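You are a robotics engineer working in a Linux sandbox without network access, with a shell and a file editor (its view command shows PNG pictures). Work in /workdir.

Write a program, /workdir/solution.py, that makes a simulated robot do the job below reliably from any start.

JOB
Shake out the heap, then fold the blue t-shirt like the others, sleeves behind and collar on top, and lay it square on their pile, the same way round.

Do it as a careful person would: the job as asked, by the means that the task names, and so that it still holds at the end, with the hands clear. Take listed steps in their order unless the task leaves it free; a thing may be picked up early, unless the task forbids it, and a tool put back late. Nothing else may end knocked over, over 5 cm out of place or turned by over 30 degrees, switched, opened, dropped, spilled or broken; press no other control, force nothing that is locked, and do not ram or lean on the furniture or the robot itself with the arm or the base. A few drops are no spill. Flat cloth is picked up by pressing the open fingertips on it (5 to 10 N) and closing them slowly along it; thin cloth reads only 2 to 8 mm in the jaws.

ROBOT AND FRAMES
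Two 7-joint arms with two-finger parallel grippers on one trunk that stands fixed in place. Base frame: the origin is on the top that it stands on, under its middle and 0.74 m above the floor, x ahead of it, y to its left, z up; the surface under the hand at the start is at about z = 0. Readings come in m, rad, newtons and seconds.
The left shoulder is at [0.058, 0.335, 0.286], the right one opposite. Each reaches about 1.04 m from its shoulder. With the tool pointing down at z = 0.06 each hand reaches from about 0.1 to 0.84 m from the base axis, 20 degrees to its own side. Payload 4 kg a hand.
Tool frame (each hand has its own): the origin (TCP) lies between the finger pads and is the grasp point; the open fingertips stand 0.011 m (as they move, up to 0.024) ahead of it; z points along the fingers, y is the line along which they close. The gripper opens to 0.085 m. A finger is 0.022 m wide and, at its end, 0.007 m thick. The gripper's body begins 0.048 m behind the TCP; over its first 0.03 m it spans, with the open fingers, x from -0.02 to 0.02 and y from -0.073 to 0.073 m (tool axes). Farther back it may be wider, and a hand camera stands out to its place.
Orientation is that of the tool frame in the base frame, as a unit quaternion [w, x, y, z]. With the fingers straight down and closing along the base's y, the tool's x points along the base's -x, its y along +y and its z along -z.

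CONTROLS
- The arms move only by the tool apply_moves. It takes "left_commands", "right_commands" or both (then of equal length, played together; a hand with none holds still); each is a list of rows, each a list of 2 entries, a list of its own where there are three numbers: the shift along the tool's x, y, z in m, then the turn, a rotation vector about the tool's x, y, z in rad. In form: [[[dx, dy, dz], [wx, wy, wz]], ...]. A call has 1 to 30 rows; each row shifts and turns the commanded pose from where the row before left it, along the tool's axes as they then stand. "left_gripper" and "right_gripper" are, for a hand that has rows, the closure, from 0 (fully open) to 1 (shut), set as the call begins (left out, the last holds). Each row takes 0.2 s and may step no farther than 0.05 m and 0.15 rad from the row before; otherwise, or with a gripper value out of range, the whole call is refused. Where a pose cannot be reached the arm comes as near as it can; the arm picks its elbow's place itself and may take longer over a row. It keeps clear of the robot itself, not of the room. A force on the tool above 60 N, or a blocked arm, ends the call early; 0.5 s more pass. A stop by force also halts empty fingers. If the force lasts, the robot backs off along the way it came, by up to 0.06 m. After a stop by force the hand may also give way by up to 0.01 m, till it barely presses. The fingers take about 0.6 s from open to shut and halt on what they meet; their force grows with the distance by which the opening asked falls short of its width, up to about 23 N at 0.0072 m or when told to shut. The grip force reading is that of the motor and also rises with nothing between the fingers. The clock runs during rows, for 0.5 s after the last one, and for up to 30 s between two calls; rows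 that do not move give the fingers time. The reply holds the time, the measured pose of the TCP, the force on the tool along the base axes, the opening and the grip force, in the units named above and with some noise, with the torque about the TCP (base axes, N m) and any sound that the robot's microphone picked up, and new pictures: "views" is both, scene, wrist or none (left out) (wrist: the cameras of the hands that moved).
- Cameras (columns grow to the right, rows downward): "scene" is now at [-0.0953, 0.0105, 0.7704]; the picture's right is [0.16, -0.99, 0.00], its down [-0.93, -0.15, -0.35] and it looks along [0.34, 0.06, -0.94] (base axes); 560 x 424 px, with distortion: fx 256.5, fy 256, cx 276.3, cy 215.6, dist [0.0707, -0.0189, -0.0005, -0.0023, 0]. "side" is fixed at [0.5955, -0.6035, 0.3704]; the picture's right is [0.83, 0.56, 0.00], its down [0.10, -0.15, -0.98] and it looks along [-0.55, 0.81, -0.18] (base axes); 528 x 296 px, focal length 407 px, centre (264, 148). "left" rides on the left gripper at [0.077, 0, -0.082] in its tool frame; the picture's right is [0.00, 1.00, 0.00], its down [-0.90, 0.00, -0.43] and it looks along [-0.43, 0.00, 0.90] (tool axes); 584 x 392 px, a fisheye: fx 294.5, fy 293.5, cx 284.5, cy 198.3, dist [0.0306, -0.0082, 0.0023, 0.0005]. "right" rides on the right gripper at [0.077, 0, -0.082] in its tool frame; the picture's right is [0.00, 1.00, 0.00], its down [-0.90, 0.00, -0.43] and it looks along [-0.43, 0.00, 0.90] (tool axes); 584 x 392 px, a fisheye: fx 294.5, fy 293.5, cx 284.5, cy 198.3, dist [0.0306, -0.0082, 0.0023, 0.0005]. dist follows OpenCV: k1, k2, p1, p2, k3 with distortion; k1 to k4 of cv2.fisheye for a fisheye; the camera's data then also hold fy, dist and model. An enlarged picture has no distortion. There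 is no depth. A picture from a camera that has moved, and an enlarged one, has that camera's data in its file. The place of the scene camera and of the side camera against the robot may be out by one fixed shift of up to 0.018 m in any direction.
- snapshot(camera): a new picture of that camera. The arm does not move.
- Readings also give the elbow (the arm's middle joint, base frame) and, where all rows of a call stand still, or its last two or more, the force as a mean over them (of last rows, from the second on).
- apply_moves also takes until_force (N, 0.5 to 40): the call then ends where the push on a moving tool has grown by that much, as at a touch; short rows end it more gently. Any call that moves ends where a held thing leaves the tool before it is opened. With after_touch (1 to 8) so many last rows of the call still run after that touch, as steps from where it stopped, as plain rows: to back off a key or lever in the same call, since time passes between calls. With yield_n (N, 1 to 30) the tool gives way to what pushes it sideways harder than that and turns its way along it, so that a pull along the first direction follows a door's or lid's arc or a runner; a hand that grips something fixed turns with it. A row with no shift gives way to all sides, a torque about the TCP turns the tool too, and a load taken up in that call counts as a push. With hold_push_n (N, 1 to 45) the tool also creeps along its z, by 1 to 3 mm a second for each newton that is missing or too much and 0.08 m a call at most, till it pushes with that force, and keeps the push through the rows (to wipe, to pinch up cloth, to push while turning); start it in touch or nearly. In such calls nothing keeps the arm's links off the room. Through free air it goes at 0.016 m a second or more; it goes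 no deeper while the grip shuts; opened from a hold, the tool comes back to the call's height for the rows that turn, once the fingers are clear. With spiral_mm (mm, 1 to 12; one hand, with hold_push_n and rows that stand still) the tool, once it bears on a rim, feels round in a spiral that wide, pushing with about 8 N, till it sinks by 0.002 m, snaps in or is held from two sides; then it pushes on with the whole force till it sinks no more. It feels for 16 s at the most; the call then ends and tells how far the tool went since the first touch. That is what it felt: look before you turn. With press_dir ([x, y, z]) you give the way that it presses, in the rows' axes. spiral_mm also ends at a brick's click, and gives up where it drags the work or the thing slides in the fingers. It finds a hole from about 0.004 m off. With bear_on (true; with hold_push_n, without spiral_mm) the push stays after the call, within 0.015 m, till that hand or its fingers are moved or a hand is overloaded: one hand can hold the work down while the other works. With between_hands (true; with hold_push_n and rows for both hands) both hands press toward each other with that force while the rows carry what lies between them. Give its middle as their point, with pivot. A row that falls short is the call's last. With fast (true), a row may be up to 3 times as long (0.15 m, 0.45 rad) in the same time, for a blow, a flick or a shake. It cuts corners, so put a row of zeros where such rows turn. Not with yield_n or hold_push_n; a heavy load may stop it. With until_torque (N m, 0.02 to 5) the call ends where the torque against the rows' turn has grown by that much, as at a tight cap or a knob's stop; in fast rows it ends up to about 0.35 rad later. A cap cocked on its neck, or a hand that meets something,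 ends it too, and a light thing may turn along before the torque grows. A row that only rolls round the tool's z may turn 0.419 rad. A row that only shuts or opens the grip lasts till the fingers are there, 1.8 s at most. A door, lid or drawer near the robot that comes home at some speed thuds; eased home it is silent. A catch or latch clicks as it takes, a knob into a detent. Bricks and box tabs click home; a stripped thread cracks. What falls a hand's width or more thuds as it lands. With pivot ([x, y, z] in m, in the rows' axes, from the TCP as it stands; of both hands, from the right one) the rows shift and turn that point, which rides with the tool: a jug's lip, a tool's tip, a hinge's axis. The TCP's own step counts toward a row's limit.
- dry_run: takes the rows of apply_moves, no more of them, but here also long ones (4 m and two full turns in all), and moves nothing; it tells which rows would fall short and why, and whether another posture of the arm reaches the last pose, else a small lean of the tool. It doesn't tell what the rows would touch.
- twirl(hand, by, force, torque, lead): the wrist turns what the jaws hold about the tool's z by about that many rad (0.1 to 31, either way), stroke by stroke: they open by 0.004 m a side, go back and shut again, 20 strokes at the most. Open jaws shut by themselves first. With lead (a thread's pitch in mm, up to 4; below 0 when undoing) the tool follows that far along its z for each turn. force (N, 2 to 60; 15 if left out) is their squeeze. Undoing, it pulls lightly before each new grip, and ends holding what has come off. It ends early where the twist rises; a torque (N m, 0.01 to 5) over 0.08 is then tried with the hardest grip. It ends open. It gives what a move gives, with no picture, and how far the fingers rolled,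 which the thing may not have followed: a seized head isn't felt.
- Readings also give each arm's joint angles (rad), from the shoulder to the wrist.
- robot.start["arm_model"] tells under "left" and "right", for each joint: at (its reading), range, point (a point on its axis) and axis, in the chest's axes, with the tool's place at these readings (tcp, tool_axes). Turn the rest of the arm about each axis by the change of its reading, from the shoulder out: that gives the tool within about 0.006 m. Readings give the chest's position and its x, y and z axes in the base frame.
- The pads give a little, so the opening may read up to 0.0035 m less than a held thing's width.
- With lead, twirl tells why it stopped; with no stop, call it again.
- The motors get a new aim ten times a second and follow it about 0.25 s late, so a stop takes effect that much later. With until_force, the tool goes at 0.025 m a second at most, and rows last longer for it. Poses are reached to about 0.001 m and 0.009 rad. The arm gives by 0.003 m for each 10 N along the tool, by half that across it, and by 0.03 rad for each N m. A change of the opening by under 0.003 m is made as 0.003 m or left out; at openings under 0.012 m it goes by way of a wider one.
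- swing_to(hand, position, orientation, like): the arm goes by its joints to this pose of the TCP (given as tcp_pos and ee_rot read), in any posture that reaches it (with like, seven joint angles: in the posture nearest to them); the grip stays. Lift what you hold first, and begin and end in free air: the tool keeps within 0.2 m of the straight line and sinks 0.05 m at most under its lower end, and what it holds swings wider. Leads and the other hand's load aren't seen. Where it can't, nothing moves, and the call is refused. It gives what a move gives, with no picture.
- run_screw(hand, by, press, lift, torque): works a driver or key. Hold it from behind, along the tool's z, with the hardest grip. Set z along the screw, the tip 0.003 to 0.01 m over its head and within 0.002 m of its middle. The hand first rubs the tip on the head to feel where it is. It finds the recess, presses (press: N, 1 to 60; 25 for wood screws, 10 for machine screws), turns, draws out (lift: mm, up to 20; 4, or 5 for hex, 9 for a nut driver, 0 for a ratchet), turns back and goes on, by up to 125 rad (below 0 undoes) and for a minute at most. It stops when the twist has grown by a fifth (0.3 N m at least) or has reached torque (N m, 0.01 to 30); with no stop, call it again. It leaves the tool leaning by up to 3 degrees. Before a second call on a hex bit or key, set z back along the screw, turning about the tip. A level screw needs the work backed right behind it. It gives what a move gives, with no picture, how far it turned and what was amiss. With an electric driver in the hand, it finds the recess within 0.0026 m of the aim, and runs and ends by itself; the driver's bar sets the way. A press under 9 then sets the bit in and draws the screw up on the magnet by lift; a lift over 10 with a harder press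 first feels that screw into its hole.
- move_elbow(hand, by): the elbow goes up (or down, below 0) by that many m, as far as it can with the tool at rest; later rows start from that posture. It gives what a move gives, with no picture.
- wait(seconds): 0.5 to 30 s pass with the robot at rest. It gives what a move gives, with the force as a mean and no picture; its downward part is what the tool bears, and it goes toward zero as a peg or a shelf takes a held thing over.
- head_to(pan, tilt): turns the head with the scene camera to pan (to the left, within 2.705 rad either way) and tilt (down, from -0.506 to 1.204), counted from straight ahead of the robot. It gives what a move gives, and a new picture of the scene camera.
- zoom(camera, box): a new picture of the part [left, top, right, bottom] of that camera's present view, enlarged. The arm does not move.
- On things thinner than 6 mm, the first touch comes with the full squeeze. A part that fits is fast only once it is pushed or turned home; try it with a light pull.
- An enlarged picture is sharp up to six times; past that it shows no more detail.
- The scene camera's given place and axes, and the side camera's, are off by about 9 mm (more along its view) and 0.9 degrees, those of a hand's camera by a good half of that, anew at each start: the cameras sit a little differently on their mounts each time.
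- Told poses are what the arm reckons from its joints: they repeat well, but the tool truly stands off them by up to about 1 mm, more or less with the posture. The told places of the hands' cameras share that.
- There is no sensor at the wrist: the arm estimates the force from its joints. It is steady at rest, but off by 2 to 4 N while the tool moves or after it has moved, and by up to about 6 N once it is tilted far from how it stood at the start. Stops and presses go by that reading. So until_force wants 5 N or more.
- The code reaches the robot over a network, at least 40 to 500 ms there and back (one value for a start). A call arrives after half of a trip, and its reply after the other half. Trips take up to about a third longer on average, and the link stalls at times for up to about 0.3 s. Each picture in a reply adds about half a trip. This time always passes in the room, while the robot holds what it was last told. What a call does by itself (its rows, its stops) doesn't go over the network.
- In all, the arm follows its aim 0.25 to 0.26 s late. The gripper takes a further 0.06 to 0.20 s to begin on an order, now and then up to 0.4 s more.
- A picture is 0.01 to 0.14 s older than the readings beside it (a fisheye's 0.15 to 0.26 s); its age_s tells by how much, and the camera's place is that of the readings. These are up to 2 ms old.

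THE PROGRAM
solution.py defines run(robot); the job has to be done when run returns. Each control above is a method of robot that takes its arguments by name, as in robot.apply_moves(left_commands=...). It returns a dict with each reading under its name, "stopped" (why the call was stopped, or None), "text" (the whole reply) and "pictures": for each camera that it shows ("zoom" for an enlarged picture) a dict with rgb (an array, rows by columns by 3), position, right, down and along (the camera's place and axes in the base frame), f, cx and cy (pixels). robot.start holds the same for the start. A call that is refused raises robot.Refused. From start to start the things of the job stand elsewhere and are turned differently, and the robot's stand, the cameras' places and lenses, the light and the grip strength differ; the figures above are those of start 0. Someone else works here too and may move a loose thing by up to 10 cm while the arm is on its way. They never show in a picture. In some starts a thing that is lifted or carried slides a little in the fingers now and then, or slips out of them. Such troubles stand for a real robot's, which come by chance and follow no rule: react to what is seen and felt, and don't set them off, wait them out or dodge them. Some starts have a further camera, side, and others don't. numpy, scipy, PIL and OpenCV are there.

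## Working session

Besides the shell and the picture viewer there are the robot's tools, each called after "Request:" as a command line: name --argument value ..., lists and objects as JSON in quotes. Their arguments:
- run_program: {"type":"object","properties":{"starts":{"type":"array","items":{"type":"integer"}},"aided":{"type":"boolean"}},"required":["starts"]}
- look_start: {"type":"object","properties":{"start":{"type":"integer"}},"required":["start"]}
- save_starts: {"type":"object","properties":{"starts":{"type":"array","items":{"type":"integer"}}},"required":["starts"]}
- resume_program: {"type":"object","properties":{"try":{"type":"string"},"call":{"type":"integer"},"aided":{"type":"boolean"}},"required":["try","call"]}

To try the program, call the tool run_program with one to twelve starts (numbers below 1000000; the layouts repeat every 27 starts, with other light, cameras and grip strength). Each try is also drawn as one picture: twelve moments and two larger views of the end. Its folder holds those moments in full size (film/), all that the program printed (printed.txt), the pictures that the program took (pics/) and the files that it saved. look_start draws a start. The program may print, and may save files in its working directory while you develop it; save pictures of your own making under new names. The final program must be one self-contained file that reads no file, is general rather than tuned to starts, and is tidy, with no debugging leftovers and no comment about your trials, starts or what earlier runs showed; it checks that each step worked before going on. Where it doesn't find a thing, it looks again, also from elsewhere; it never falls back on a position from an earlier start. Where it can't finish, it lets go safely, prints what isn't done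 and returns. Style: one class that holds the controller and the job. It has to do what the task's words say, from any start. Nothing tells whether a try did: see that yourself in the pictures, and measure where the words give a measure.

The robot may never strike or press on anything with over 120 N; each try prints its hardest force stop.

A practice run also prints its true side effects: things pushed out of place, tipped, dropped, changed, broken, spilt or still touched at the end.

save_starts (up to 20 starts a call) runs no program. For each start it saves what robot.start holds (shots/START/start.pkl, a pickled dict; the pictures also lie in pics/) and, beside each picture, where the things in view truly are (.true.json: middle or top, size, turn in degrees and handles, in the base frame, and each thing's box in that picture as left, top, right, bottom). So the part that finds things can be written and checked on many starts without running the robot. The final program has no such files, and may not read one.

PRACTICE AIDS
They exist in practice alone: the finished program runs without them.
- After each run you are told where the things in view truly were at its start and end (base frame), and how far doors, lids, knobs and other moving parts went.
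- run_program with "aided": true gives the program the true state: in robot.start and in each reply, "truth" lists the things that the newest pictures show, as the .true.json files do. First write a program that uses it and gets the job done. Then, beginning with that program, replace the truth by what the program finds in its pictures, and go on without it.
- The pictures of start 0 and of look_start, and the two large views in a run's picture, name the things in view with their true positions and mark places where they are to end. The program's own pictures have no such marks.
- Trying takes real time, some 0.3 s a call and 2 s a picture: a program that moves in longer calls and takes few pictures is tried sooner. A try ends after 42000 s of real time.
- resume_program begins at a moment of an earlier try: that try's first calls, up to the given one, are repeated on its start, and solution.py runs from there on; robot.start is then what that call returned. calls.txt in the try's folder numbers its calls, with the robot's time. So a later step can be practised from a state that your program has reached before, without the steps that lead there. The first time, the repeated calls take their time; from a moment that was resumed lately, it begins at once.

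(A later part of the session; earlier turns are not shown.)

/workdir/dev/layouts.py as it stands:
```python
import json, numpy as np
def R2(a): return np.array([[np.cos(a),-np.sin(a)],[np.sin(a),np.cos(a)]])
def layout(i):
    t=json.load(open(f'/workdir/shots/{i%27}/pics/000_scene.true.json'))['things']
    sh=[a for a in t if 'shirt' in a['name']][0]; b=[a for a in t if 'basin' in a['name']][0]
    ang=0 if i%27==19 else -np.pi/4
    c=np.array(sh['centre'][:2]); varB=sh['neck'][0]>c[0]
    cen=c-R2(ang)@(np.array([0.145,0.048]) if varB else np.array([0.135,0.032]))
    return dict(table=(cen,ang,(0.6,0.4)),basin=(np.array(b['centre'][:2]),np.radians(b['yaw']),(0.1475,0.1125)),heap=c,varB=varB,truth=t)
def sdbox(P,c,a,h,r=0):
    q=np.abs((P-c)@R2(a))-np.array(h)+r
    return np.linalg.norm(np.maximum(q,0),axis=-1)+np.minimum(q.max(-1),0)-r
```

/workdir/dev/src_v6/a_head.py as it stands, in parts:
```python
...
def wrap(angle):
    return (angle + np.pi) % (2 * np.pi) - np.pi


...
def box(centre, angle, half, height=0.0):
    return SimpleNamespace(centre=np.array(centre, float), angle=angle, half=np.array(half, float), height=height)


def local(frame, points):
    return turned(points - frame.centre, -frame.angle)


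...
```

```bash
cd /workdir/dev; sed -i '/matplotlib/d; /^ax\[0\]/d; /plt.savefig/d; s/; fig,ax=plt.*//' t_roll.py; python3 t_roll.py 016 -v
```

```text
016_start162 {'CREASE': 0.09, 'FOLD_INSET': 0.036} [57. 43.]
z140 roll  0.11 -0.06 fw -0.36 -0.09 yaw  0.02  0.02 | out   -5   -6 neck   6
z273 roll  0.22 -0.11 fw -0.51 -0.25 yaw  0.12 -0.04 | out  -31   12 neck  19
z280 roll -0.06 -0.03 fw -0.15  0.09 yaw  0.04 -0.04 | out    0   10 neck  18
z280 roll -0.13 -0.04 fw -0.14  0.15 yaw -0.13 -0.13 | out   10   15 neck  17
z281 roll -0.03 -0.03 fw  0.02  0.01 yaw -0.01  0.07 | out   -7   11 neck  11
z281 roll -0.19  0.11 fw -0.17 -0.23 yaw -0.03  0.21 | out   17   -3 neck  15
z239 roll -0.21  0.08 fw -0.40 -0.30 yaw  0.01  0.56 | out   15   10 neck  19
z120 roll -0.25  0.29 fw -0.16  0.05 yaw  0.00  0.07 | out   25    3 neck  13
z 58 roll -0.27  0.22 fw -0.22  0.21 yaw  0.02  0.04 | out   20    8 neck  10
z 70 roll -0.27  0.15 fw -0.22  0.24 yaw -0.00  0.08 | out   19    7 neck   8
016_start163 {'CREASE': 0.087, 'FOLD_INSET': 0.042} [52. 34.]
z140 roll  0.05 -0.05 fw -0.09 -0.01 yaw  0.04  0.01 | out   10   -4 neck  -1
z274 roll  0.10 -0.16 fw -0.12 -0.08 yaw -0.09 -0.21 | out   -5   29 neck   1
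z279 roll -0.10 -0.08 fw -0.34  0.22 yaw  0.10 -0.01 | out   14   30 neck   3
z280 roll -0.07 -0.04 fw -0.15  0.17 yaw -0.05 -0.07 | out   15   32 neck   5
z279 roll -0.09  0.04 fw  0.00  0.01 yaw -0.02  0.07 | out   19   14 neck   2
z279 roll -0.33  0.16 fw -0.09 -0.49 yaw -0.05  0.05 | out   46   -5 neck   6
z237 roll -0.37  0.12 fw -0.18 -0.55 yaw -0.04  0.20 | out   49    7 neck   2
z119 roll -0.34  0.34 fw -0.18 -0.33 yaw  0.02  0.08 | out   53   12 neck  -2
z 59 roll -0.21  0.31 fw -0.32 -0.17 yaw -0.01 -0.02 | out   61   18 neck  -1
z 70 roll -0.25  0.32 fw -0.34 -0.13 yaw -0.00  0.01 | out   63   16 neck   0
016_start165 {'CREASE': 0.09, 'FOLD_INSET': 0.028} [55. 46.]
z140 roll  0.13 -0.07 fw -0.03  0.02 yaw  0.02  0.02 | out   -3   -5 neck   1
z274 roll  0.18 -0.21 fw  0.10  0.02 yaw -0.03 -0.08 | out  -21    9 neck  -1
z279 roll  0.24 -0.17 fw -0.17  0.04 yaw  0.12  0.03 | out  -25    7 neck   5
z278 roll  0.06 -0.12 fw -0.04  0.03 yaw -0.05 -0.03 | out   -7    3 neck   0
z278 roll  0.07 -0.06 fw -0.18 -0.28 yaw -0.09 -0.02 | out   -8   -3 neck  -2
z237 roll  0.10 -0.11 fw -0.37 -0.36 yaw  0.01  0.21 | out  -11    9 neck  -1
z119 roll  0.13  0.04 fw -0.37 -0.10 yaw  0.02  0.01 | out   -6   11 neck   3
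z 58 roll  0.10  0.07 fw -0.36  0.11 yaw  0.00 -0.00 | out   -6   11 neck   0
z 71 roll  0.05  0.10 fw -0.36  0.17 yaw -0.01 -0.01 | out   -6   11 neck   0
016_start166 {'CREASE': 0.09, 'FOLD_INSET': 0.036} [92. 41.]
z140 roll  0.10 -0.11 fw -0.08 -0.05 yaw  0.04  0.03 | out  -20   -8 neck   2
z273 roll  0.13 -0.25 fw -0.02 -0.18 yaw  0.02 -0.18 | out  -41   50 neck  -5
z279 roll -0.07 -0.12 fw -0.11  0.15 yaw -0.04 -0.11 | out  -13   57 neck   2
z279 roll -0.08 -0.05 fw  0.04  0.02 yaw -0.00  0.10 | out  -13   60 neck   7
z280 roll -0.24  0.21 fw -0.22 -0.47 yaw  0.07  0.17 | out    0   33 neck   9
z239 roll -0.21  0.16 fw -0.49 -0.55 yaw  0.29  0.67 | out  -21   53 neck  -3
z175 roll -0.20  0.23 fw -0.46 -0.37 yaw  0.09  0.41 | out    6   38 neck   9
z120 roll -0.23  0.21 fw -0.39 -0.21 yaw  0.01  0.05 | out    9   39 neck  11
z 58 roll -0.24  0.13 fw -0.38 -0.09 yaw -0.01  0.01 | out    8   50 neck   4
z 70 roll -0.22  0.14 fw -0.36 -0.03 yaw -0.03  0.02 | out    9   49 neck   0
016_start167 {'CREASE': 0.087, 'FOLD_INSET': 0.042} [42. 39.]
z139 roll  0.06 -0.06 fw -0.03 -0.01 yaw  0.04  0.04 | out   -1   -4 neck  -7
z273 roll  0.01 -0.22 fw  0.12 -0.03 yaw -0.04 -0.10 | out    2   26 neck -20
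z279 roll  0.14 -0.12 fw -0.09 -0.01 yaw  0.09  0.02 | out  -20   13 neck  -6
z279 roll -0.06 -0.15 fw  0.00  0.01 yaw -0.11 -0.10 | out    9   23 neck -12
z278 roll -0.08 -0.01 fw -0.18 -0.05 yaw -0.01  0.09 | out   10    5 neck  -3
z237 roll -0.12 -0.06 fw -0.39 -0.13 yaw -0.02  0.07 | out   17   11 neck  -4
z120 roll -0.09 -0.06 fw -0.30  0.17 yaw  0.00  0.07 | out   18   27 neck -10
z 58 roll -0.08 -0.13 fw -0.29  0.33 yaw  0.01  0.07 | out   12   23 neck -14
z 71 roll -0.15 -0.14 fw -0.26  0.38 yaw -0.03  0.07 | out    9   27 neck -17
016_start170 {'CREASE': 0.09, 'FOLD_INSET': 0.028} [66. 44.]
z140 roll  0.05 -0.08 fw -0.02 -0.02 yaw  0.02  0.00 | out   -1   -4 neck   4
z274 roll  0.01 -0.26 fw  0.09 -0.11 yaw -0.03 -0.15 | out   10   17 neck   0
z279 roll  0.08 -0.10 fw -0.10  0.13 yaw  0.11  0.07 | out   -1    9 neck   1
z278 roll -0.08 -0.13 fw -0.01  0.14 yaw -0.01  0.00 | out   15   17 neck   5
z278 roll -0.21  0.00 fw -0.01 -0.01 yaw  0.02  0.09 | out   30    2 neck  10
z279 roll -0.34  0.08 fw -0.26 -0.61 yaw -0.06 -0.03 | out   45   -9 neck   8
z238 roll -0.28 -0.01 fw -0.39 -0.72 yaw -0.04  0.04 | out   37    0 neck   1
z118 roll -0.16 -0.05 fw -0.40 -0.53 yaw -0.01 -0.01 | out   28    3 neck   3
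z 58 roll -0.11 -0.03 fw -0.36 -0.35 yaw  0.01  0.01 | out   35    7 neck   1
z 71 roll -0.17  0.01 fw -0.36 -0.30 yaw  0.01  0.03 | out   34    7 neck   0
016_start173 {'CREASE': 0.09, 'FOLD_INSET': 0.036} [72. 58.]
z139 roll  0.06 -0.09 fw -0.05 -0.03 yaw  0.04  0.03 | out   -3    0 neck  -3
z273 roll  0.10 -0.24 fw  0.08 -0.17 yaw -0.03 -0.14 | out   12   17 neck  -7
z279 roll  0.10 -0.07 fw -0.13  0.09 yaw  0.14  0.09 | out    8    5 neck   0
z279 roll -0.06 -0.05 fw -0.03  0.05 yaw -0.03  0.00 | out   29   -3 neck   1
z278 roll -0.13  0.13 fw -0.17 -0.03 yaw -0.00  0.06 | out   34  -15 neck   2
z237 roll -0.15  0.11 fw -0.39 -0.15 yaw -0.03 -0.00 | out   35  -17 neck   8
z119 roll -0.14  0.07 fw -0.27  0.16 yaw  0.01  0.05 | out   37   -2 neck   0
z 58 roll -0.17 -0.00 fw -0.32  0.26 yaw  0.00  0.01 | out   47    5 neck  -5
z 70 roll -0.17  0.01 fw -0.31  0.32 yaw -0.00  0.04 | out   47    5 neck  -5
016_start174 {'CREASE': 0.087, 'FOLD_INSET': 0.042} [44. 33.]
z139 roll  0.13 -0.11 fw -0.28 -0.08 yaw  0.02  0.03 | out    0   -2 neck   2
z272 roll  0.28 -0.18 fw -0.36 -0.23 yaw  0.09 -0.05 | out  -25   38 neck  -1
z279 roll -0.02 -0.06 fw -0.13  0.09 yaw  0.03 -0.04 | out    4   35 neck  -3
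z279 roll -0.10 -0.04 fw -0.13  0.17 yaw -0.10 -0.08 | out   17   42 neck  -1
z279 roll -0.06 -0.00 fw  0.02  0.10 yaw -0.01  0.13 | out    8   32 neck   0
z279 roll -0.23  0.00 fw -0.09 -0.51 yaw -0.13  0.12 | out   33   26 neck  -5
z238 roll -0.15 -0.09 fw -0.31 -0.63 yaw -0.20  0.30 | out   25   44 neck -17
z119 roll -0.12  0.02 fw -0.23 -0.43 yaw -0.01  0.15 | out   33   61 neck -15
z 58 roll -0.12  0.09 fw -0.28 -0.25 yaw  0.00  0.01 | out   24   66 neck -13
z 71 roll -0.17  0.10 fw -0.35 -0.21 yaw -0.01  0.03 | out   29   61 neck  -8
016_start178 {'CREASE': 0.09, 'FOLD_INSET': 0.028} [47. 45.]
z141 roll  0.05 -0.08 fw -0.02  0.01 yaw  0.01  0.02 | out   -4   -3 neck  -1
z274 roll  0.01 -0.23 fw  0.12 -0.05 yaw -0.04 -0.13 | out    6   53 neck  -8
z279 roll  0.14 -0.11 fw -0.11  0.05 yaw  0.13  0.07 | out   -9   42 neck  -3
z279 roll -0.08 -0.13 fw -0.02  0.04 yaw -0.01  0.00 | out   14   49 neck  -4
z279 roll -0.11 -0.05 fw -0.20 -0.32 yaw -0.06  0.03 | out   19   42 neck   0
z237 roll -0.04 -0.14 fw -0.41 -0.45 yaw -0.02  0.19 | out    8   53 neck  -3
z119 roll -0.04  0.05 fw -0.45 -0.13 yaw  0.02  0.01 | out   12   64 neck   3
z 58 roll -0.04  0.07 fw -0.39  0.06 yaw  0.01  0.01 | out    4   71 neck  -4
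z 71 roll -0.05  0.03 fw -0.39  0.12 yaw  0.00  0.01 | out    1   70 neck  -8
016_start181 {'CREASE': 0.09, 'FOLD_INSET': 0.036} [53. 39.]
z139 roll  0.10 -0.08 fw -0.31 -0.09 yaw  0.03  0.03 | out  -16    4 neck   0
z272 roll  0.17 -0.14 fw -0.43 -0.26 yaw  0.12 -0.02 | out  -28   31 neck -11
z280 roll -0.06 -0.08 fw -0.19  0.15 yaw  0.03 -0.05 | out   -5   36 neck  -6
z280 roll -0.18  0.09 fw -0.16  0.07 yaw -0.12 -0.05 | out   12   12 neck   0
z280 roll -0.16  0.04 fw -0.26 -0.51 yaw -0.21 -0.03 | out   18   10 neck  -7
z237 roll -0.09 -0.00 fw -0.37 -0.56 yaw -0.08 -0.01 | out    2   15 neck  -9
z119 roll -0.06  0.04 fw -0.31 -0.28 yaw  0.03  0.01 | out   15   21 neck  -5
z 58 roll -0.03  0.02 fw -0.10 -0.03 yaw  0.00 -0.01 | out    7   22 neck -10
z 74 roll -0.34  0.33 fw -0.53 -0.28 yaw -0.12 -0.58 | out  -33   58 neck -49
016_start183 {'CREASE': 0.087, 'FOLD_INSET': 0.042} [57. 31.]
z141 roll  0.13 -0.11 fw -0.21 -0.08 yaw  0.03  0.02 | out  -11    5 neck   3
z274 roll  0.22 -0.20 fw -0.20 -0.24 yaw  0.13 -0.05 | out  -19   34 neck  -4
z279 roll -0.08 -0.02 fw -0.12  0.13 yaw -0.00 -0.04 | out   15   18 neck   8
z278 roll -0.17  0.10 fw -0.03  0.03 yaw -0.09  0.01 | out   25    1 neck  11
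z278 roll -0.16  0.12 fw -0.02 -0.02 yaw -0.14 -0.04 | out   22   -4 neck   9
z280 roll -0.32 -0.02 fw -0.17 -0.81 yaw -0.24  0.09 | out   42   15 neck   3
z237 roll -0.22 -0.10 fw -0.33 -0.88 yaw -0.28  0.30 | out   30   38 neck  -5
z119 roll -0.03 -0.10 fw -0.27 -0.68 yaw -0.05  0.08 | out   63   52 neck  -1
z 58 roll -0.00 -0.06 fw -0.30 -0.50 yaw  0.00  0.00 | out   63   39 neck   8
z 71 roll -0.01 -0.06 fw -0.37 -0.46 yaw  0.01  0.03 | out   67   37 neck  10
016_start184 {'CREASE': 0.09, 'FOLD_INSET': 0.028} [54. 66.]
z141 roll  0.15 -0.03 fw -0.23 -0.07 yaw  0.02  0.01 | out  -10    0 neck   0
z274 roll  0.29 -0.13 fw -0.25 -0.18 yaw  0.13 -0.04 | out  -28   24 neck  -2
z279 roll -0.04 -0.09 fw -0.09  0.06 yaw  0.02  0.00 | out    2   23 neck  -2
z279 roll -0.09 -0.05 fw -0.09  0.07 yaw -0.06 -0.03 | out    7   24 neck   0
z278 roll -0.13  0.10 fw -0.18 -0.21 yaw -0.04  0.05 | out   13    5 neck   2
z239 roll -0.13  0.05 fw -0.39 -0.34 yaw -0.03  0.17 | out    8   15 neck   0
z119 roll -0.02  0.16 fw -0.30  0.05 yaw  0.01  0.02 | out   22   20 neck   2
z 58 roll -0.03  0.10 fw -0.31  0.20 yaw -0.00  0.01 | out   20   21 neck   1
z 71 roll -0.07  0.09 fw -0.26  0.26 yaw  0.00  0.03 | out   17   24 neck  -3
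[-0.1252 -0.0278 -0.001 ]
[-0.027  -0.098   0.0139]
```

```bash
cd /workdir/dev; cat > t_true.py <<'EOF'
from load import *
run=sys.argv[1]; E=[]
for fn in sorted(glob.glob(f'/workdir/runs/{run}_start*')):
    N=[n for n in sorted(glob.glob(fn+'/look*.pkl'))]; D=[pickle.load(open(n,'rb')) for n in N]
    for d in D:
        T={t['name']:t for t in d['truth']}; b=T['blue t-shirt']
        if b['centre'][0]>0.05: continue
        y=T['folded yellow t-shirt']; P=box(y['centre'][:2],np.radians(y['yaw']+90),(0.1145,0.0945)); p=d['pile']; P.angle=p.angle+wrap(2*(P.angle-p.angle))/2
        e=[*local(P,p.centre)*1000,np.degrees(p.angle-P.angle)]; E.append(e)
        c=local(P,np.array(b['corners'])[:,:2]); r=local(P,d['rim']); 
        print(fn[-3:],'pile err',np.round(e,1),'size',y['size'],'corners',(1000*c[np.lexsort((c[:,1],c[:,0]>0))]).round().astype(int).tolist(),'neck',(1000*local(P,np.array(b['neck'][:2]))).round(),'rim',(1000*r.min(0)).round(),(1000*r.max(0)).round(),'top',b['top_z'])
print(np.mean(E,0),np.std(E,0))
EOF
python3 t_true.py 016; grep -n -B12 -A22 "stopped in row 14" ../runs/016_start165/log.txt | cut -c1-260 | head -60; sed -n '/STEP stack/,/ONPILE/p' ../runs/016_start181/log.txt | cut -c1-250 | tail -62
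```

```text
162 pile err [ 2.9 -3.4 -0.5] size [0.189, 0.229, 0.021] corners [[-116, -81], [-110, 85], [76, -103], [83, 107]] neck [99.  1.] rim [-118. -109.] [113. 115.] top 0.077
163 pile err [-8.1  0.6  0. ] size [0.189, 0.229, 0.021] corners [[-115, -81], [-125, 75], [79, -86], [67, 114]] neck [90. -2.] rim [-129.  -92.] [104. 119.] top 0.08
165 pile err [-3.1 -4.5 -0. ] size [0.189, 0.229, 0.021] corners [[-116, -97], [-118, 78], [85, -102], [72, 117]] neck [97. -4.] rim [-120. -112.] [102. 111.] top 0.077
166 pile err [-2.6 -0.6 -0.5] size [0.189, 0.229, 0.021] corners [[-111, -89], [-112, 96], [76, -114], [72, 117]] neck [97. -1.] rim [-124. -120.] [102. 120.] top 0.075
167 pile err [ 0.4 -3.1  0. ] size [0.189, 0.229, 0.021] corners [[-112, -89], [-107, 84], [82, -106], [84, 93]] neck [ 94. -18.] rim [-118. -111.] [109.  89.] top 0.08
170 pile err [-4.6 -3.  -0.5] size [0.189, 0.229, 0.021] corners [[-117, -91], [-113, 84], [71, -118], [86, 114]] neck [92. -3.] rim [-121. -118.] [101. 107.] top 0.073
173 pile err [ 0.8 -3.4 -0.5] size [0.189, 0.229, 0.021] corners [[-108, -95], [-111, 79], [85, -105], [88, 116]] neck [96. -9.] rim [-120. -105.] [103. 113.] top 0.076
174 pile err [-8.  -2.6 -0.5] size [0.189, 0.229, 0.021] corners [[-115, -82], [-115, 81], [66, -121], [68, 111]] neck [ 91. -15.] rim [-126. -124.] [ 96. 105.] top 0.08
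178 pile err [-2.1 -2.5 -0.5] size [0.189, 0.229, 0.021] corners [[-121, -76], [-108, 92], [75, -116], [83, 96]] neck [ 96. -10.] rim [-124. -125.] [105.  99.] top 0.075
181 pile err [ 2.1  0.8 -0. ] size [0.189, 0.229, 0.021] corners [[-114, -87], [-106, 94], [73, -118], [86, 102]] neck [ 94. -11.] rim [-116. -116.] [108.  99.] top 0.077
183 pile err [-6.2 -2.8 -0.5] size [0.189, 0.229, 0.021] corners [[-118, -81], [-109, 85], [89, -99], [75, 109]] neck [97.  5.] rim [-123. -110.] [108. 122.] top 0.082
184 pile err [ 1.5 -0.7 -0.5] size [0.189, 0.229, 0.021] corners [[-116, -85], [-103, 95], [77, -109], [87, 104]] neck [99. -1.] rim [-117. -112.] [111. 108.] top 0.075
[-2.24213757 -2.10874831 -0.33333333] [3.7145311  1.62285302 0.23570226]
225-86 apply_moves[9] follow<follow<lay_out clock 223.2 real 99/3049 
226-     l tip [0.2001, -0.1878, 0.2004] yaw/lean [1.98, 0.15, -0.02] F [0.1, 1.3, 0.7] gap 0.0048 5.6 [1.0, 0.7, -0.3, 1.2, 0.1, 1.4, -0.2]
227-     r tip [0.4507, -0.0985, 0.2002] yaw/lean [5.11, 0.06, -0.1] F [-1.7, -1.0, -1.1] gap 0.0029 39.9 [0.2, 0.4, -0.3, 1.6, 0.0, 1.1, 1.5]
228-     T ([[0.207, -0.216, 0.197], [0.464, -0.105, 0.195], [0.406, 0.065, 0.001], [0.125, -0.09, 0.005]], [0.231, 0.073, 0.002], 0.59, 0.216)
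229-87 apply_moves[9] follow<follow<lay_out clock 226.0 real 90/3138 
230-     l tip [0.2781, -0.4023, 0.0113] yaw/lean [1.98, 0.06, 0.16] F [0.1, 0.1, 0.9] gap 0.0048 5.8 [1.2, 1.3, -0.3, 0.4, 0.1, 1.3, -0.1]
231-     r tip [0.5285, -0.3148, 0.0118] yaw/lean [5.09, 0.07, -0.14] F [-0.8, -0.9, -0.9] gap 0.0029 40.2 [-0.2, 0.8, -0.2, 1.7, 0.0, 0.8, 2.0]
232-     T ([[0.286, -0.43, 0.014], [0.542, -0.322, 0.007], [0.466, -0.031, 0.001], [0.166, -0.164, 0.004]], [0.27, 0.014, 0.002], 0.89, 0.032)
233-88 apply_moves[4] follow<follow<let_go clock 228.3 real 62/3201 
234-     l tip [0.2879, -0.4298, 0.0251] yaw/lean [1.98, 0.03, 0.25] F [0.6, -1.3, -1.0] gap 0.0197 0.0 [1.2, 1.3, -0.2, 0.4, 0.1, 1.2, -0.1]
235-     r tip [0.5394, -0.3391, 0.0261] yaw/lean [5.09, 0.05, -0.14] F [0.3, -1.2, -0.8] gap 0.0199 0.0 [-0.3, 0.8, -0.2, 1.6, 0.0, 0.8, 2.0]
236-     T ([[0.276, -0.435, 0.002], [0.548, -0.322, 0.007], [0.466, -0.031, 0.001], [0.167, -0.164, 0.004]], [0.27, 0.014, 0.002], 0.91, 0.028)
237:89 apply_moves[17] follow<follow<withdraw clock 231.8 real 11/3212 STOP stopped in row 14 (right hand): the arm was blocked (hand on the other arm); the commanded pose is now the measured one
238-     l tip [0.4625, -0.2271, 0.1708] yaw/lean [2.18, -0.23, 0.05] F [-1.1, -2.1, -0.3] gap 0.0197 0.1 [1.0, 0.9, -0.1, 0.9, 0.3, 1.2, -0.1]
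239-     r tip [0.5115, -0.3269, 0.16] yaw/lean [4.8, 0.06, -0.1] F [0.8, 2.7, 1.3] gap 0.0199 0.1 [-0.1, 0.5, -0.1, 1.6, -0.0, 1.1, 1.7]
240-     | stops so far: 1
241-90 swing_to[] swing<withdraw<let_go clock 236.3 real 11/3223 
242-     l tip [0.3295, 0.5401, 0.2295] yaw/lean [3.88, 0.06, -0.04] F [0.1, -1.1, -0.2] gap 0.0197 0.1 [-0.3, 0.2, 0.3, 1.9, 0.0, 1.1, -0.1]
243-     | stops so far: 1
244-91 swing_to[] swing<withdraw<let_go clock 238.3 real 6/3229 
245-     r tip [0.3296, -0.5398, 0.2307] yaw/lean [4.47, -0.01, 0.02] F [0.5, 0.2, 0.9] gap 0.0199 0.1 [-0.6, 0.1, 0.1, 1.9, 0.0, 1.1, 2.0]
246-     | stops so far: 1
247:  SETBACK stopped in row 14 (right hand): the arm was blocked (hand on the other arm); the commanded pose is now the measured one
248-92 snapshot[] picture<turn_head<look clock None real 2/3232 
249-93 zoom[] enlarged<look<look clock None real 3/3234 
250-  LOOK 3 share 0.97 emblem [ 0.31604855 -0.12823255] {'name': 'blue t-shirt', 'centre': [0.335, -0.174, 0.005], 'corners': [[0.548, -0.322, 0.007], [0.471, 0.021, 0.013], [0.144, -0.07, 0.004], [0.276, -0.435, 0.002]], 'top_z': 0.028, 'own_corners': [[0.27
251-  FRONT 0.0015 namespace(centre=array([ 0.4060741 , -0.38251632]), angle=np.float64(1.9075159085528064), half=array([0., 0.]), height=0.0, short=np.float64(0.0005619804780747622), spread=(1, -1), filled=np.float64(0.9676244127898886))
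252-  FLANKS [[0.153, 0.156, 0.156, 0.156, 0.157, 0.157, 0.159, 0.159, 0.16, 0.158, 0.158, 0.175, 0.177, 0.176, 0.172, 0.165, 0.155], [0.155, 0.155, 0.157, 0.157, 0.157, 0.157, 0.157, 0.157, 0.158, 0.158, 0.19, 0.2, 0.207, 0.208, 0.203, 0.197, 0.182]]
253-  HEM 0.0020 namespace(centre=array([ 0.40635117, -0.38226876]), angle=np.float64(1.9069629108000958), half=array([0., 0.]), height=0.0)
254-  STEP tuck
255-  PLAN cost 17 strain 2.7 handicap 0 tuck of 6 1.3s clear {'rlean': '5@8', 'smooth': 9}
256-94 swing_to[] swing<set_out<pinch clock 242.6 real 11/3247 
257-     l tip [0.3298, 0.54, 0.2303] yaw/lean [3.75, 0.04, -0.1] F [-1.5, 0.5, -0.3] gap 0.0197 0.0 [0.1, 0.1, 0.7, 1.9, 0.0, 1.1, 0.0]
258-     | stops so far: 1
259-95 swing_to[] swing<set_out<pinch clock 251.8 real 26/3273 
260-     r tip [0.3301, -0.5398, 0.2297] yaw/lean [1.54, -0.05, 0.05] F [0.3, -1.7, 0.5] gap 0.0199 0.0 [-0.5, 0.1, 0.1, 2.0, -0.0, 1.0, -0.9]
261-     | stops so far: 1
262-96 apply_moves[18] follow<follow<set_out clock 256.9 real 14/3287 
263-     l tip [0.1941, -0.0491, 0.1476] yaw/lean [1.91, 0.0, 0.05] F [-0.2, -0.2, 0.2] gap 0.0355 0.1 [1.1, 0.4, -0.1, 1.9, 0.0, 0.8, -0.0]
264-     r tip [0.3085, -0.3991, 0.1506] yaw/lean [1.89, -0.05, -0.03] F [0.1, -2.7, 0.4] gap 0.036 0.1 [-0.4, 0.1, -0.0, 2.3, -0.1, 0.7, -0.9]
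265-     | stops so far: 1
266-97 apply_moves[3] follow<follow<pinch clock 258.2 real 5/3293 
267-     l tip [0.1906, -0.0485, 0.0398] yaw/lean [1.89, 0.02, -0.05] F [0.2, -0.3, -0.2] gap 0.0355 0.0 [1.2, 0.6, -0.1, 1.9, 0.1, 0.7, -0.1]
268-     r tip [0.3073, -0.399, 0.0396] yaw/lean [1.9, 0.03, -0.09] F [-0.3, -0.8, -0.2] gap 0.036 0.1 [-0.4, 0.4, -0.1, 2.4, -0.1, 0.4, -0.8]
269-     | stops so far: 1
--
514-164 apply_moves[6] follow<follow<slide_basin clock 418.8 real 17/6985 
515-     r tip [0.4641, -0.2801, 0.0611] yaw/lean [2.53, -0.01, 0.0] F [1.3, -0.9, -0.1] gap 0.0041 36.9 [0.1, 0.5, 0.0, 2.0, -0.0, 0.6, -0.7]
516-     | stops so far: 1
517-165 apply_moves[7] follow<follow<slide_basin clock 421.1 real 11/6996 
518-     r tip [0.4481, -0.3505, 0.1572] yaw/lean [2.35, 0.0, 0.01] F [-0.3, -0.1, 0.4] gap 0.0348 0.1 [0.0, 0.3, 0.1, 1.9, -0.0, 0.9, -0.7]
519-     | stops so far: 1
520-166 apply_moves[7] follow<follow<slide_basin clock 423.2 real 9/7005 
521-     r tip [0.3305, -0.5409, 0.2306] yaw/lean [1.8, 0.03, 0.06] F [0.8, -0.2, -0.1] gap 0.0348 0.0 [-0.3, 0.1, 0.4, 1.9, 0.0, 1.1, -0.7]
522-     | stops so far: 1
523-167 snapshot[] picture<restore_basin<work clock None real 2/7007 
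524-  STEP check_basin
525-  BASIN scene 0.12 0.0740 [ 0.521 -0.194] 145 ([0.526, -0.189, 0.043], -35.0)
526:['basin', '0.19/99/0.00/99', 'ends', '0.66/16/1.32/3', 'hem', 'stopped in row 14 (right hand): the arm ', '0.97/1/0.97/2', 'tuck', '0.77/1/1.00/7', 'tuck', '0.56/2/1.04/6', '[0.438 0.183]', 'stack', 'on pile True [-0.117 -0.108] [0.105 0.116] look 6', 'bas
     l tip [-0.3096, 0.2075, 0.2802] yaw/lean [0.21, 0.07, -0.25] F [1.7, 0.7, -0.5] gap 0.0059 25.5 [2.1, 0.3, -0.7, 1.6, -0.0, 1.3, 0.2]
     r tip [-0.198, 0.2574, 0.281] yaw/lean [6.67, 0.47, -0.35] F [1.1, -0.3, 0.0] gap 0.0076 16.9 [1.3, 0.6, -0.8, 1.4, 0.1, 0.7, 1.6]
     T ([[-0.321, 0.209, 0.086], [-0.211, 0.257, 0.097], [-0.245, 0.227, 0.149], [-0.264, 0.21, 0.158]], [-0.259, 0.262, 0.093], 0.11, 0.304)
137 head_to[] turn_head<follow<stack clock 391.9 real 152/6786 
     T ([[-0.322, 0.213, 0.086], [-0.212, 0.264, 0.097], [-0.246, 0.231, 0.148], [-0.265, 0.213, 0.157]], [-0.261, 0.268, 0.093], 0.11, 0.305)
138 snapshot[] picture<turn_head<follow clock None real 23/6809 
139 apply_moves[2] follow<follow<stack clock 394.8 real 135/6944 
     l tip [-0.313, 0.2138, 0.238] yaw/lean [0.33, 0.05, -0.38] F [-0.1, 1.5, 1.2] gap 0.0059 25.9 [2.1, 0.4, -0.7, 1.6, -0.1, 1.3, 0.1]
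     r tip [-0.2042, 0.2615, 0.2375] yaw/lean [6.69, 0.45, -0.41] F [0.4, 0.0, -0.2] gap 0.0073 17.0 [1.4, 0.6, -0.7, 1.6, 0.2, 0.5, 1.6]
     T ([[-0.311, 0.22, 0.044], [-0.214, 0.272, 0.054], [-0.25, 0.237, 0.104], [-0.268, 0.219, 0.114]], [-0.264, 0.274, 0.051], 0.11, 0.26)
140 apply_moves[9] follow<follow<stack clock 398.0 real 222/7166 
     l tip [-0.2596, 0.0895, 0.1184] yaw/lean [0.42, -0.01, -0.34] F [0.6, 2.3, -1.0] gap 0.0059 26.1 [2.0, 0.7, -0.6, 1.7, 0.1, 1.1, 0.2]
     r tip [-0.1506, 0.1341, 0.12] yaw/lean [6.68, 0.37, -0.15] F [0.1, 1.3, 0.7] gap 0.0073 15.8 [1.3, 0.6, -0.7, 1.8, 0.1, 0.5, 1.6]
     T ([[-0.319, 0.211, 0.024], [-0.203, 0.265, 0.028], [-0.233, 0.196, 0.046], [-0.248, 0.176, 0.047]], [-0.255, 0.249, 0.011], 0.23, 0.143)
141 apply_moves[5] follow<follow<stack clock 400.4 real 163/7329 
     l tip [-0.2306, 0.019, 0.0589] yaw/lean [0.4, -0.11, -0.15] F [-0.2, 0.4, 1.3] gap 0.0059 25.0 [2.0, 0.7, -0.4, 1.7, 0.3, 1.0, 0.2]
     r tip [-0.1205, 0.0651, 0.0584] yaw/lean [6.67, 0.26, 0.08] F [0.4, 1.7, 2.8] gap 0.0076 17.2 [1.4, 0.7, -0.6, 1.9, 0.2, 0.7, 1.5]
     T ([[-0.301, 0.185, 0.05], [-0.186, 0.225, 0.052], [-0.215, 0.154, 0.055], [-0.23, 0.132, 0.054]], [-0.237, 0.215, 0.043], 0.27, 0.083)
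142 apply_moves[8] follow<follow<let_go clock 407.4 real 275/7604 
     l tip [-0.217, -0.0006, 0.075] yaw/lean [0.49, 0.42, -0.35] F [-0.9, 2.4, -1.0] gap 0.03 0.0 [2.5, 1.0, 1.2, 1.8, -1.2, 1.7, 1.7]
     r tip [-0.1233, 0.0649, 0.0735] yaw/lean [6.31, 0.64, 0.1] F [0.1, 1.1, -0.6] gap 0.0305 0.1 [1.0, 0.9, -0.8, 1.9, -0.1, 0.6, 1.6]
     T ([[-0.3, 0.185, 0.05], [-0.186, 0.225, 0.052], [-0.215, 0.154, 0.055], [-0.23, 0.133, 0.054]], [-0.237, 0.215, 0.043], 0.29, 0.079)
  MISS 0.001 drift 1.77 {'left': [1.5, 0.8, -0.6, 1.8, -0.2, 0.9, 0.7], 'right': [1.0, 0.9, -0.8, 1.9, -0.2, 0.6, 1.7]}
143 apply_moves[21] follow<follow<withdraw clock 409.7 real 66/7671 
     l tip [-0.2182, -0.0032, 0.116] yaw/lean [0.48, 0.54, -0.36] F [-1.5, 2.6, -0.9] gap 0.03 0.0 [2.5, 1.1, 1.4, 1.8, -1.3, 2.0, 1.7]
     r tip [-0.1201, 0.0517, 0.1242] yaw/lean [6.43, 0.43, 0.15] F [0.7, 1.3, -0.5] gap 0.0305 0.2 [1.2, 0.7, -0.7, 1.8, -0.0, 0.9, 1.5]
     | left hand out of reach, approached as far as the arm can: row 2 (row 2: the arm would meet the robot's body; short by 0.009 m and 0.035 rad)
     T ([[-0.3, 0.185, 0.05], [-0.186, 0.225, 0.052], [-0.215, 0.154, 0.055], [-0.23, 0.133, 0.054]], [-0.237, 0.215, 0.043], 0.29, 0.077)
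144 apply_moves[19] follow<follow<withdraw clock 410.8 real 13/7684 
     l tip [-0.2183, -0.0036, 0.1156] yaw/lean [0.48, 0.54, -0.37] F [-1.0, 1.9, -0.9] gap 0.03 0.1 [2.5, 1.1, 1.4, 1.8, -1.3, 2.0, 1.7]
     r tip [-0.115, 0.0606, 0.1414] yaw/lean [6.4, 0.42, 0.14] F [-0.1, 0.0, -1.1] gap 0.0305 0.0 [1.2, 0.6, -0.7, 1.8, -0.1, 0.9, 1.5]
     | left hand out of reach, approached as far as the arm can: row 1 (row 1: the arm would meet the robot's body; short by 0.025 m and 0.14 rad)
145 apply_moves[18] follow<follow<withdraw clock 411.9 real 7/7691 
     l tip [-0.2184, -0.0036, 0.1156] yaw/lean [0.48, 0.54, -0.37] F [-1.0, 1.9, -0.9] gap 0.03 0.1 [2.5, 1.1, 1.4, 1.8, -1.3, 2.0, 1.7]
     r tip [-0.1084, 0.0785, 0.1622] yaw/lean [6.38, 0.43, 0.11] F [1.0, -0.6, -0.4] gap 0.0305 0.0 [1.2, 0.6, -0.7, 1.7, -0.1, 1.0, 1.5]
     | left hand out of reach, approached as far as the arm can: row 1 (row 1: the arm would meet the robot's body; short by 0.039 m and 0.14 rad)
146 swing_to REFUSED swing_to was refused: it found no way there; nothing moved
147 swing_to[] swing<withdraw<let_go clock 415.3 real 5/7701 
     r tip [-0.1146, 0.0408, 0.1754] yaw/lean [6.56, 0.2, 0.17] F [-0.8, 0.2, -0.4] gap 0.0305 0.1 [1.4, 0.5, -0.7, 1.7, 0.1, 1.1, 1.4]
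148 swing_to[] swing<withdraw<let_go clock 422.6 real 23/7724 
     l tip [-0.1843, 0.1972, 0.2802] yaw/lean [-0.13, 0.05, -0.13] F [0.8, 1.5, 0.1] gap 0.03 0.1 [1.8, -0.0, -0.7, 1.9, -0.1, 1.3, 0.8]
149 swing_to[] swing<withdraw<let_go clock 424.8 real 7/7731 
     r tip [-0.0656, 0.1992, 0.2795] yaw/lean [6.22, 0.43, -0.08] F [0.6, -0.4, -1.6] gap 0.0305 0.0 [1.2, 0.6, -0.6, 1.3, -0.1, 1.2, 1.4]
150 swing_to REFUSED swing_to was refused: it found no way there; nothing moved
151 swing_to[] swing<withdraw<let_go clock 428.2 real 5/7741 
     r tip [0.0563, 0.1436, 0.2802] yaw/lean [5.94, 0.23, -0.01] F [0.3, 0.8, -0.8] gap 0.0305 0.0 [1.1, 0.5, -0.5, 1.4, -0.0, 1.4, 1.2]
152 swing_to REFUSED swing_to was refused: it found no way there; nothing moved
153 swing_to[] swing<withdraw<let_go clock 431.8 real 7/7755 
     r tip [0.2195, 0.1091, 0.2797] yaw/lean [5.7, 0.1, -0.03] F [-0.3, 0.1, -0.1] gap 0.0305 0.0 [0.9, 0.4, -0.4, 1.4, 0.0, 1.4, 1.3]
154 swing_to[] swing<withdraw<let_go clock 438.4 real 24/7779 
     l tip [0.3302, 0.54, 0.2301] yaw/lean [1.26, 0.02, -0.32] F [0.1, -0.4, -1.0] gap 0.03 0.1 [0.6, 0.1, 1.0, 2.1, 0.3, 0.9, 2.2]
155 swing_to[] swing<withdraw<let_go clock 442.3 real 13/7791 
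     r tip [0.3299, -0.5399, 0.2301] yaw/lean [3.88, 0.13, 0.05] F [0.1, -0.5, 0.5] gap 0.0305 0.0 [-0.2, 0.2, 0.4, 1.8, 0.0, 1.2, 1.3]
  SETBACK an arm fell short
156 head_to[] turn_head<look<look clock 445.0 real 9/7800 
157 snapshot[] picture<turn_head<look clock None real 3/7803 
  LOOK none
158 head_to[] turn_head<look<look clock 448.7 real 11/7814 
159 snapshot[] picture<turn_head<look clock None real 3/7817 
160 zoom[] enlarged<look<look clock None real 3/7820 
  LOOK 6 share 0.30 emblem [-0.19165539  0.08128529] {'name': 'blue t-shirt', 'centre': [-0.202, 0.114, 0.054], 'corners': [[-0.085, 0.053, 0.061], [-0.13, 0.237, 0.054], [-0.337, 0.163, 0.052], [-0.255, -0.01, 0.06]], 'top_z': 0.077, 'own_corners': 
  ONPILE 6
```

```bash
cd /workdir/dev; cp -r src src_v7; cat mock2.py; grep -n "PLAN cost" ../runs/016_start165/log.txt ../runs/016_start181/log.txt | cut -c1-260; grep -h "MISS" ../runs/016_*/log.txt | awk '{print $2,$4}' | sort -k2 -n | tail -30 | tr '\n' ';'; grep -c "out of reach" ../runs/016_*/log.txt; grep -h "out of reach" ../runs/016_*/log.txt | cut -c1-200
```

```text
import pickle, json, sys, os, glob, numpy as np, cv2, time
from mock0 import *
from layouts import layout
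PILES={8:(-0.116,0.479,56),10:(-0.129,0.444,45),11:(-0.231,0.361,11),12:(-0.093,0.446,45),14:(-0.148,0.414,78),15:(-0.124,0.427,46),17:(-0.093,0.193,39),18:(-0.155,0.251,52),20:(-0.166,0.408,56),21:(-0.1,0.456,66),23:(-0.153,0.409,74),26:(-0.178,0.151,67),22:(-0.202,0.333,36),1:(-0.128,0.451,43),4:(-0.103,0.446,16),0:(-0.156,0.427,14),2:(-0.12,0.454,40),3:(-0.17,0.233,60),5:(-0.187,0.243,29),6:(-0.251,0.175,42),7:(-0.113,0.171,22),9:(-0.131,0.165,80),13:(-0.251,0.255,25),16:(-0.189,0.276,52),19:(-0.211,0.121,114),24:(-0.096,0.179,24),25:(-0.171,0.402,73)}
def rd(b):
    p={k:np.array(v) if isinstance(v,list) else v for k,v in json.load(open(b+'.json')).items()}; p['rgb']=cv2.imread(b+'.png')[:,:,::-1].copy(); return p
class M(Mock):
    """pictures of run 007 where there are any"""
    def __init__(s,st):
        super().__init__(st); s.pan=0; s.gap={h:0.085 for h in s.arm}; s.w={h:0 for h in s.arm}
        N=[n[:-4] for n in sorted(glob.glob(f'/workdir/runs/007_start{st if st in (27,34,36,127,52,33) else 27}/pics/*.png')) if '/000' not in n]
        Z=[n for n in N if n.endswith('zoom')]; S=[n for n in N if n.endswith('scene')]; bef=lambda z:[x for x in S if x<z][-1]
        s.P=dict(front=rd(bef(Z[0])),zf=rd(Z[0]),back=rd(bef(Z[1])),zb=rd(Z[1]),**{h:[rd(n) for n in N if n.endswith(h)][:2] for h in s.arm})
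    def rep(s,txt=''):
        o=super().rep(txt)
        for h in s.arm: o[h+'_finger_gap']=max(s.gap[h],0.004); o[h+'_force']=[0,0,7]
        o['pictures']={'scene':s.P['back' if s.pan else 'front']}; return o
    def apply_moves(s,**kw):
        for h in s.arm:
            if h+'_gripper' in kw: assert 0<=kw[h+'_gripper']<=1,kw[h+'_gripper']; s.gap[h]=0.085*(1-kw[h+'_gripper'])
        json.dumps(kw)
        if 'until_force' in kw:
            for h in s.arm:
                if h+'_commands' in kw: r=kw[h+'_commands']; kw[h+'_commands']=r[:max(len(r)-(5 if len(r)>14 else 11),1)]
        return super().apply_moves(**kw)
    def head_to(s,pan,tilt): s.pan=pan; return s.rep()
    def dry_run(s,**k): return dict(text='every row is in reach')
    def snapshot(s,camera):
        if camera=='scene': return dict(text='clock',pictures=s.rep()['pictures'])
        s.w[camera]+=1; return dict(text='clock',pictures={camera:s.P[camera][(s.w[camera]-1)%2]})
    def zoom(s,camera,box): json.dumps(box); return dict(text='clock',pictures={'zoom':s.P['zb' if s.pan else 'zf']})
def main(st):
    ns={}; exec(compile(open('/workdir/solution.py').read(),'/workdir/solution.py','exec'),ns); globals().update({k:v for k,v in ns.items() if k in ('box','placed','OUTLINE','local','unit','length','bearing','lifted','HANDS','CELL','BASIN_HALF')})
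    Dev=ns['Dev']; real=st in (27,34,36,127,52,33); L=layout(st)
    class D(Dev):
        poly=None; bee=None
        def synth(s,poly,pic):
            pic=dict(pic,camera='scene'); pic['rgb']=np.full_like(pic['rgb'],150); cv2.fillPoly(pic['rgb'],[(s.project(pic,lifted(poly,0.003))*16).astype(np.int32)],(50,110,150),cv2.LINE_AA,4)
            if s.bee is not None: cv2.fillPoly(pic['rgb'],[(s.project(pic,lifted(s.bee+0.025*unit(np.arange(0,6.2,0.3)),0.003))*16).astype(np.int32)],(220,180,30),cv2.LINE_AA,4)
            return pic
        def show(s,poly):
            s.poly=poly
            for k,q in (('front','front'),('zf','front'),('back','back'),('zb','back')): s.robot.P[k]=s.synth(poly,s.robot.P[q])
        def survey(s):
            if real: return super().survey()
            s.park(); s.table=box(*L['table']); x,y,a=PILES.get(st%27,(L['table'][0][0]-0.22,L['table'][0][1]+0.27,10+st*37%90)); s.pile=box((x,y),np.radians(a),(0.11,0.089),0.04); s.pile_view=dict(pan=2,tilt=1.2)
            s.show(L['heap']+ns['turned'](unit(np.arange(0,6.28,0.2))*[0.078,0.115],L['table'][1]+np.pi/4))
        def find_basin(s,pic,near,r): return (1,box(*L['basin'],0.085)) if r>0.2 else (1,box(s.basin.centre,s.basin.angle,BASIN_HALF,0.085))
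        def close_ups(s,*a):
            p=super().close_ups(*a); return p if s.poly is None else []
        def front_shows(s,by_hem):
            super().front_shows(by_hem)
            if not by_hem: s.first=bool(int(os.environ.get('FACE',st%2))); return s.first
            return not s.first
        def let_go(s,plan,*args):
            a,b=(s.here(h) for h in HANDS); super().let_go(plan,*args)
            if sys._getframe(1).f_code.co_name!='lay_out': return
            d=bearing(a[:2]-b[:2])+np.pi/2; back=plan.arms['left'].tcp[plan.keys[3]][:2]-a[:2]
            fr=box((a[:2]+b[:2])/2,ns['wrap'](d if unit(d)@back>0 else d+np.pi),(0,0)); s.log('  LAID %.2f %.2f %.0f'%(*fr.centre,np.degrees(fr.angle))); s.lays=getattr(s,'lays',0)+1
            h=np.array([[-0.02,0.22],[0.03,0.22],[0.07,0.155],[0.29,0.152]])
            s.bee=placed(fr,(0.255,0)) if s.lays>1 else placed(fr,(0.02,0))
            s.show(placed(fr,np.vstack([h,h[::-1]*(1,-1)]) if s.lays==1 else OUTLINE-(0.02,0)))
        def tuck(s,shirt,frame):
            super().tuck(shirt,frame); side=frame.spread[0]; p=local(frame,ns['along_edges'](s.poly,200)); p[:,1]=side*np.minimum(side*p[:,1],s.CREASE); s.show(placed(frame,p))
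        def locate_pile(s): pass
        def fetch(s,shirt):
            super().fetch(shirt); s.lays=0; s.show(s.middle+unit(np.arange(0,6.28,0.2))*[0.078,0.115])
        def stack(s,shirt,packet):
            super().stack(shirt,packet); s.bee=None; s.show(ns['box_corners'](s.pile))
        def lies_on_pile(s,shirt): return True
    ns["Dev"]=D
    os.environ['ST']=str(st); os.environ['LOG']='/tmp/mock%s.txt'%st; os.environ['OUT']='/tmp/m_'; ns['run'](M(st))
if __name__=='__main__':
    for st in sys.argv[1:]: main(int(st))
../runs/016_start165/log.txt:20:  PLAN cost 18 strain 2.6 handicap 0 close_ups of 1 0.2s clear {'smooth': 10}
../runs/016_start165/log.txt:43:  PLAN cost 5 strain 0.1 handicap 0 basin_plan of 7 0.3s clear {'smooth': 5}
../runs/016_start165/log.txt:73:  PLAN cost 3 strain 0.1 handicap 0 close_ups of 1 0.1s clear {'smooth': 3}
../runs/016_start165/log.txt:92:  PLAN cost 21 strain 2.1 handicap 0 hanging_plan of 2 0.4s clear {'smooth': 10}
../runs/016_start165/log.txt:141:  PLAN cost 21 strain 2.1 handicap 16 lay_out of 5 1.2s clear {'smooth': 9}
../runs/016_start165/log.txt:168:  PLAN cost 10 strain 0.6 handicap 0 hanging_plan of 6 1.0s clear {'smooth': 8}
../runs/016_start165/log.txt:216:  PLAN cost 24 strain 3.2 handicap 33 lay_out of 5 3.3s clear {'llean': '7@7', 'smooth': 13}
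../runs/016_start165/log.txt:255:  PLAN cost 17 strain 2.7 handicap 0 tuck of 6 1.3s clear {'rlean': '5@8', 'smooth': 9}
../runs/016_start165/log.txt:309:  PLAN cost 9 strain 0.5 handicap 0 tuck of 4 0.5s clear {'smooth': 7}
../runs/016_start165/log.txt:372:  PLAN cost 54 strain 7.9 handicap 0 stacking_plan of 4 3.1s clear {'llean': '5@23', 'rlean': '17@18', 'rroll': '4@3', 'smooth': 21}
../runs/016_start165/log.txt:483:  PLAN cost 5 strain 0.1 handicap 0 basin_plan of 7 0.4s clear {'smooth': 5}
../runs/016_start181/log.txt:20:  PLAN cost 16 strain 1.7 handicap 0 close_ups of 1 0.2s clear {'smooth': 10}
../runs/016_start181/log.txt:43:  PLAN cost 9 strain 0.3 handicap 0 basin_plan of 4 0.7s clear {'smooth': 7}
../runs/016_start181/log.txt:73:  PLAN cost 3 strain 0.1 handicap 0 close_ups of 1 0.1s clear {'smooth': 3}
../runs/016_start181/log.txt:92:  PLAN cost 16 strain 1.1 handicap 0 hanging_plan of 2 0.3s clear {'smooth': 9}
../runs/016_start181/log.txt:140:  PLAN cost 15 strain 0.7 handicap 0 lay_out of 5 1.1s clear {'smooth': 9}
../runs/016_start181/log.txt:166:  PLAN cost 8 strain 0.6 handicap 0 hanging_plan of 4 0.5s clear {'smooth': 7}
../runs/016_start181/log.txt:213:  PLAN cost 23 strain 2.4 handicap 0 lay_out of 5 1.1s clear {'rlean': '8@3', 'smooth': 12}
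../runs/016_start181/log.txt:244:  PLAN cost 15 strain 1.0 handicap 0 tuck of 6 1.3s clear {'smooth': 10}
../runs/016_start181/log.txt:293:  PLAN cost 12 strain 0.9 handicap 0 tuck of 4 1.0s clear {'smooth': 8}
../runs/016_start181/log.txt:343:  PLAN cost 85 strain 21.6 handicap 0 stacking_plan of 4 7.0s clear {'llean': '14@17', 'lroll': '4@3', 'rpos': '5@17', 'rlean': '12@17', 'ryaw': '4@17', 'smooth': 33}
../runs/016_start181/log.txt:450:  PLAN cost 9 strain 0.2 handicap 0 basin_plan of 4 0.3s clear {'smooth': 8}
0.006 0.03;0.005 0.04;0.006 0.05;0.006 0.07;0.007 0.07;0.008 0.10;0.005 0.12;0.009 0.12;0.005 0.13;0.006 0.14;0.008 0.15;0.007 0.17;0.006 0.18;0.001 0.35;0.002 0.37;0.010 0.37;0.009 0.42;0.003 0.44;0.007 0.45;0.004 0.49;0.004 0.53;0.003 0.57;0.002 0.59;0.001 1.77;0.001 1.98;0.001 1.99;0.001 2.10;0.001 2.10;0.002 2.10;0.001 2.13;../runs/016_start162/log.txt:0
../runs/016_start163/log.txt:0
../runs/016_start165/log.txt:0
../runs/016_start166/log.txt:0
../runs/016_start167/log.txt:0
../runs/016_start170/log.txt:0
../runs/016_start173/log.txt:0
../runs/016_start174/log.txt:0
../runs/016_start178/log.txt:0
../runs/016_start181/log.txt:3
../runs/016_start183/log.txt:1
../runs/016_start184/log.txt:0
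     | left hand out of reach, approached as far as the arm can: row 2 (row 2: the arm would meet the robot's body; short by 0.009 m and 0.035 rad)
     | left hand out of reach, approached as far as the arm can: row 1 (row 1: the arm would meet the robot's body; short by 0.025 m and 0.14 rad)
     | left hand out of reach, approached as far as the arm can: row 1 (row 1: the arm would meet the robot's body; short by 0.039 m and 0.14 rad)
     | left hand out of reach, approached as far as the arm can: row 1 (row 1: the arm would meet the other arm; short by 0.024 m and 0.035 rad)
```

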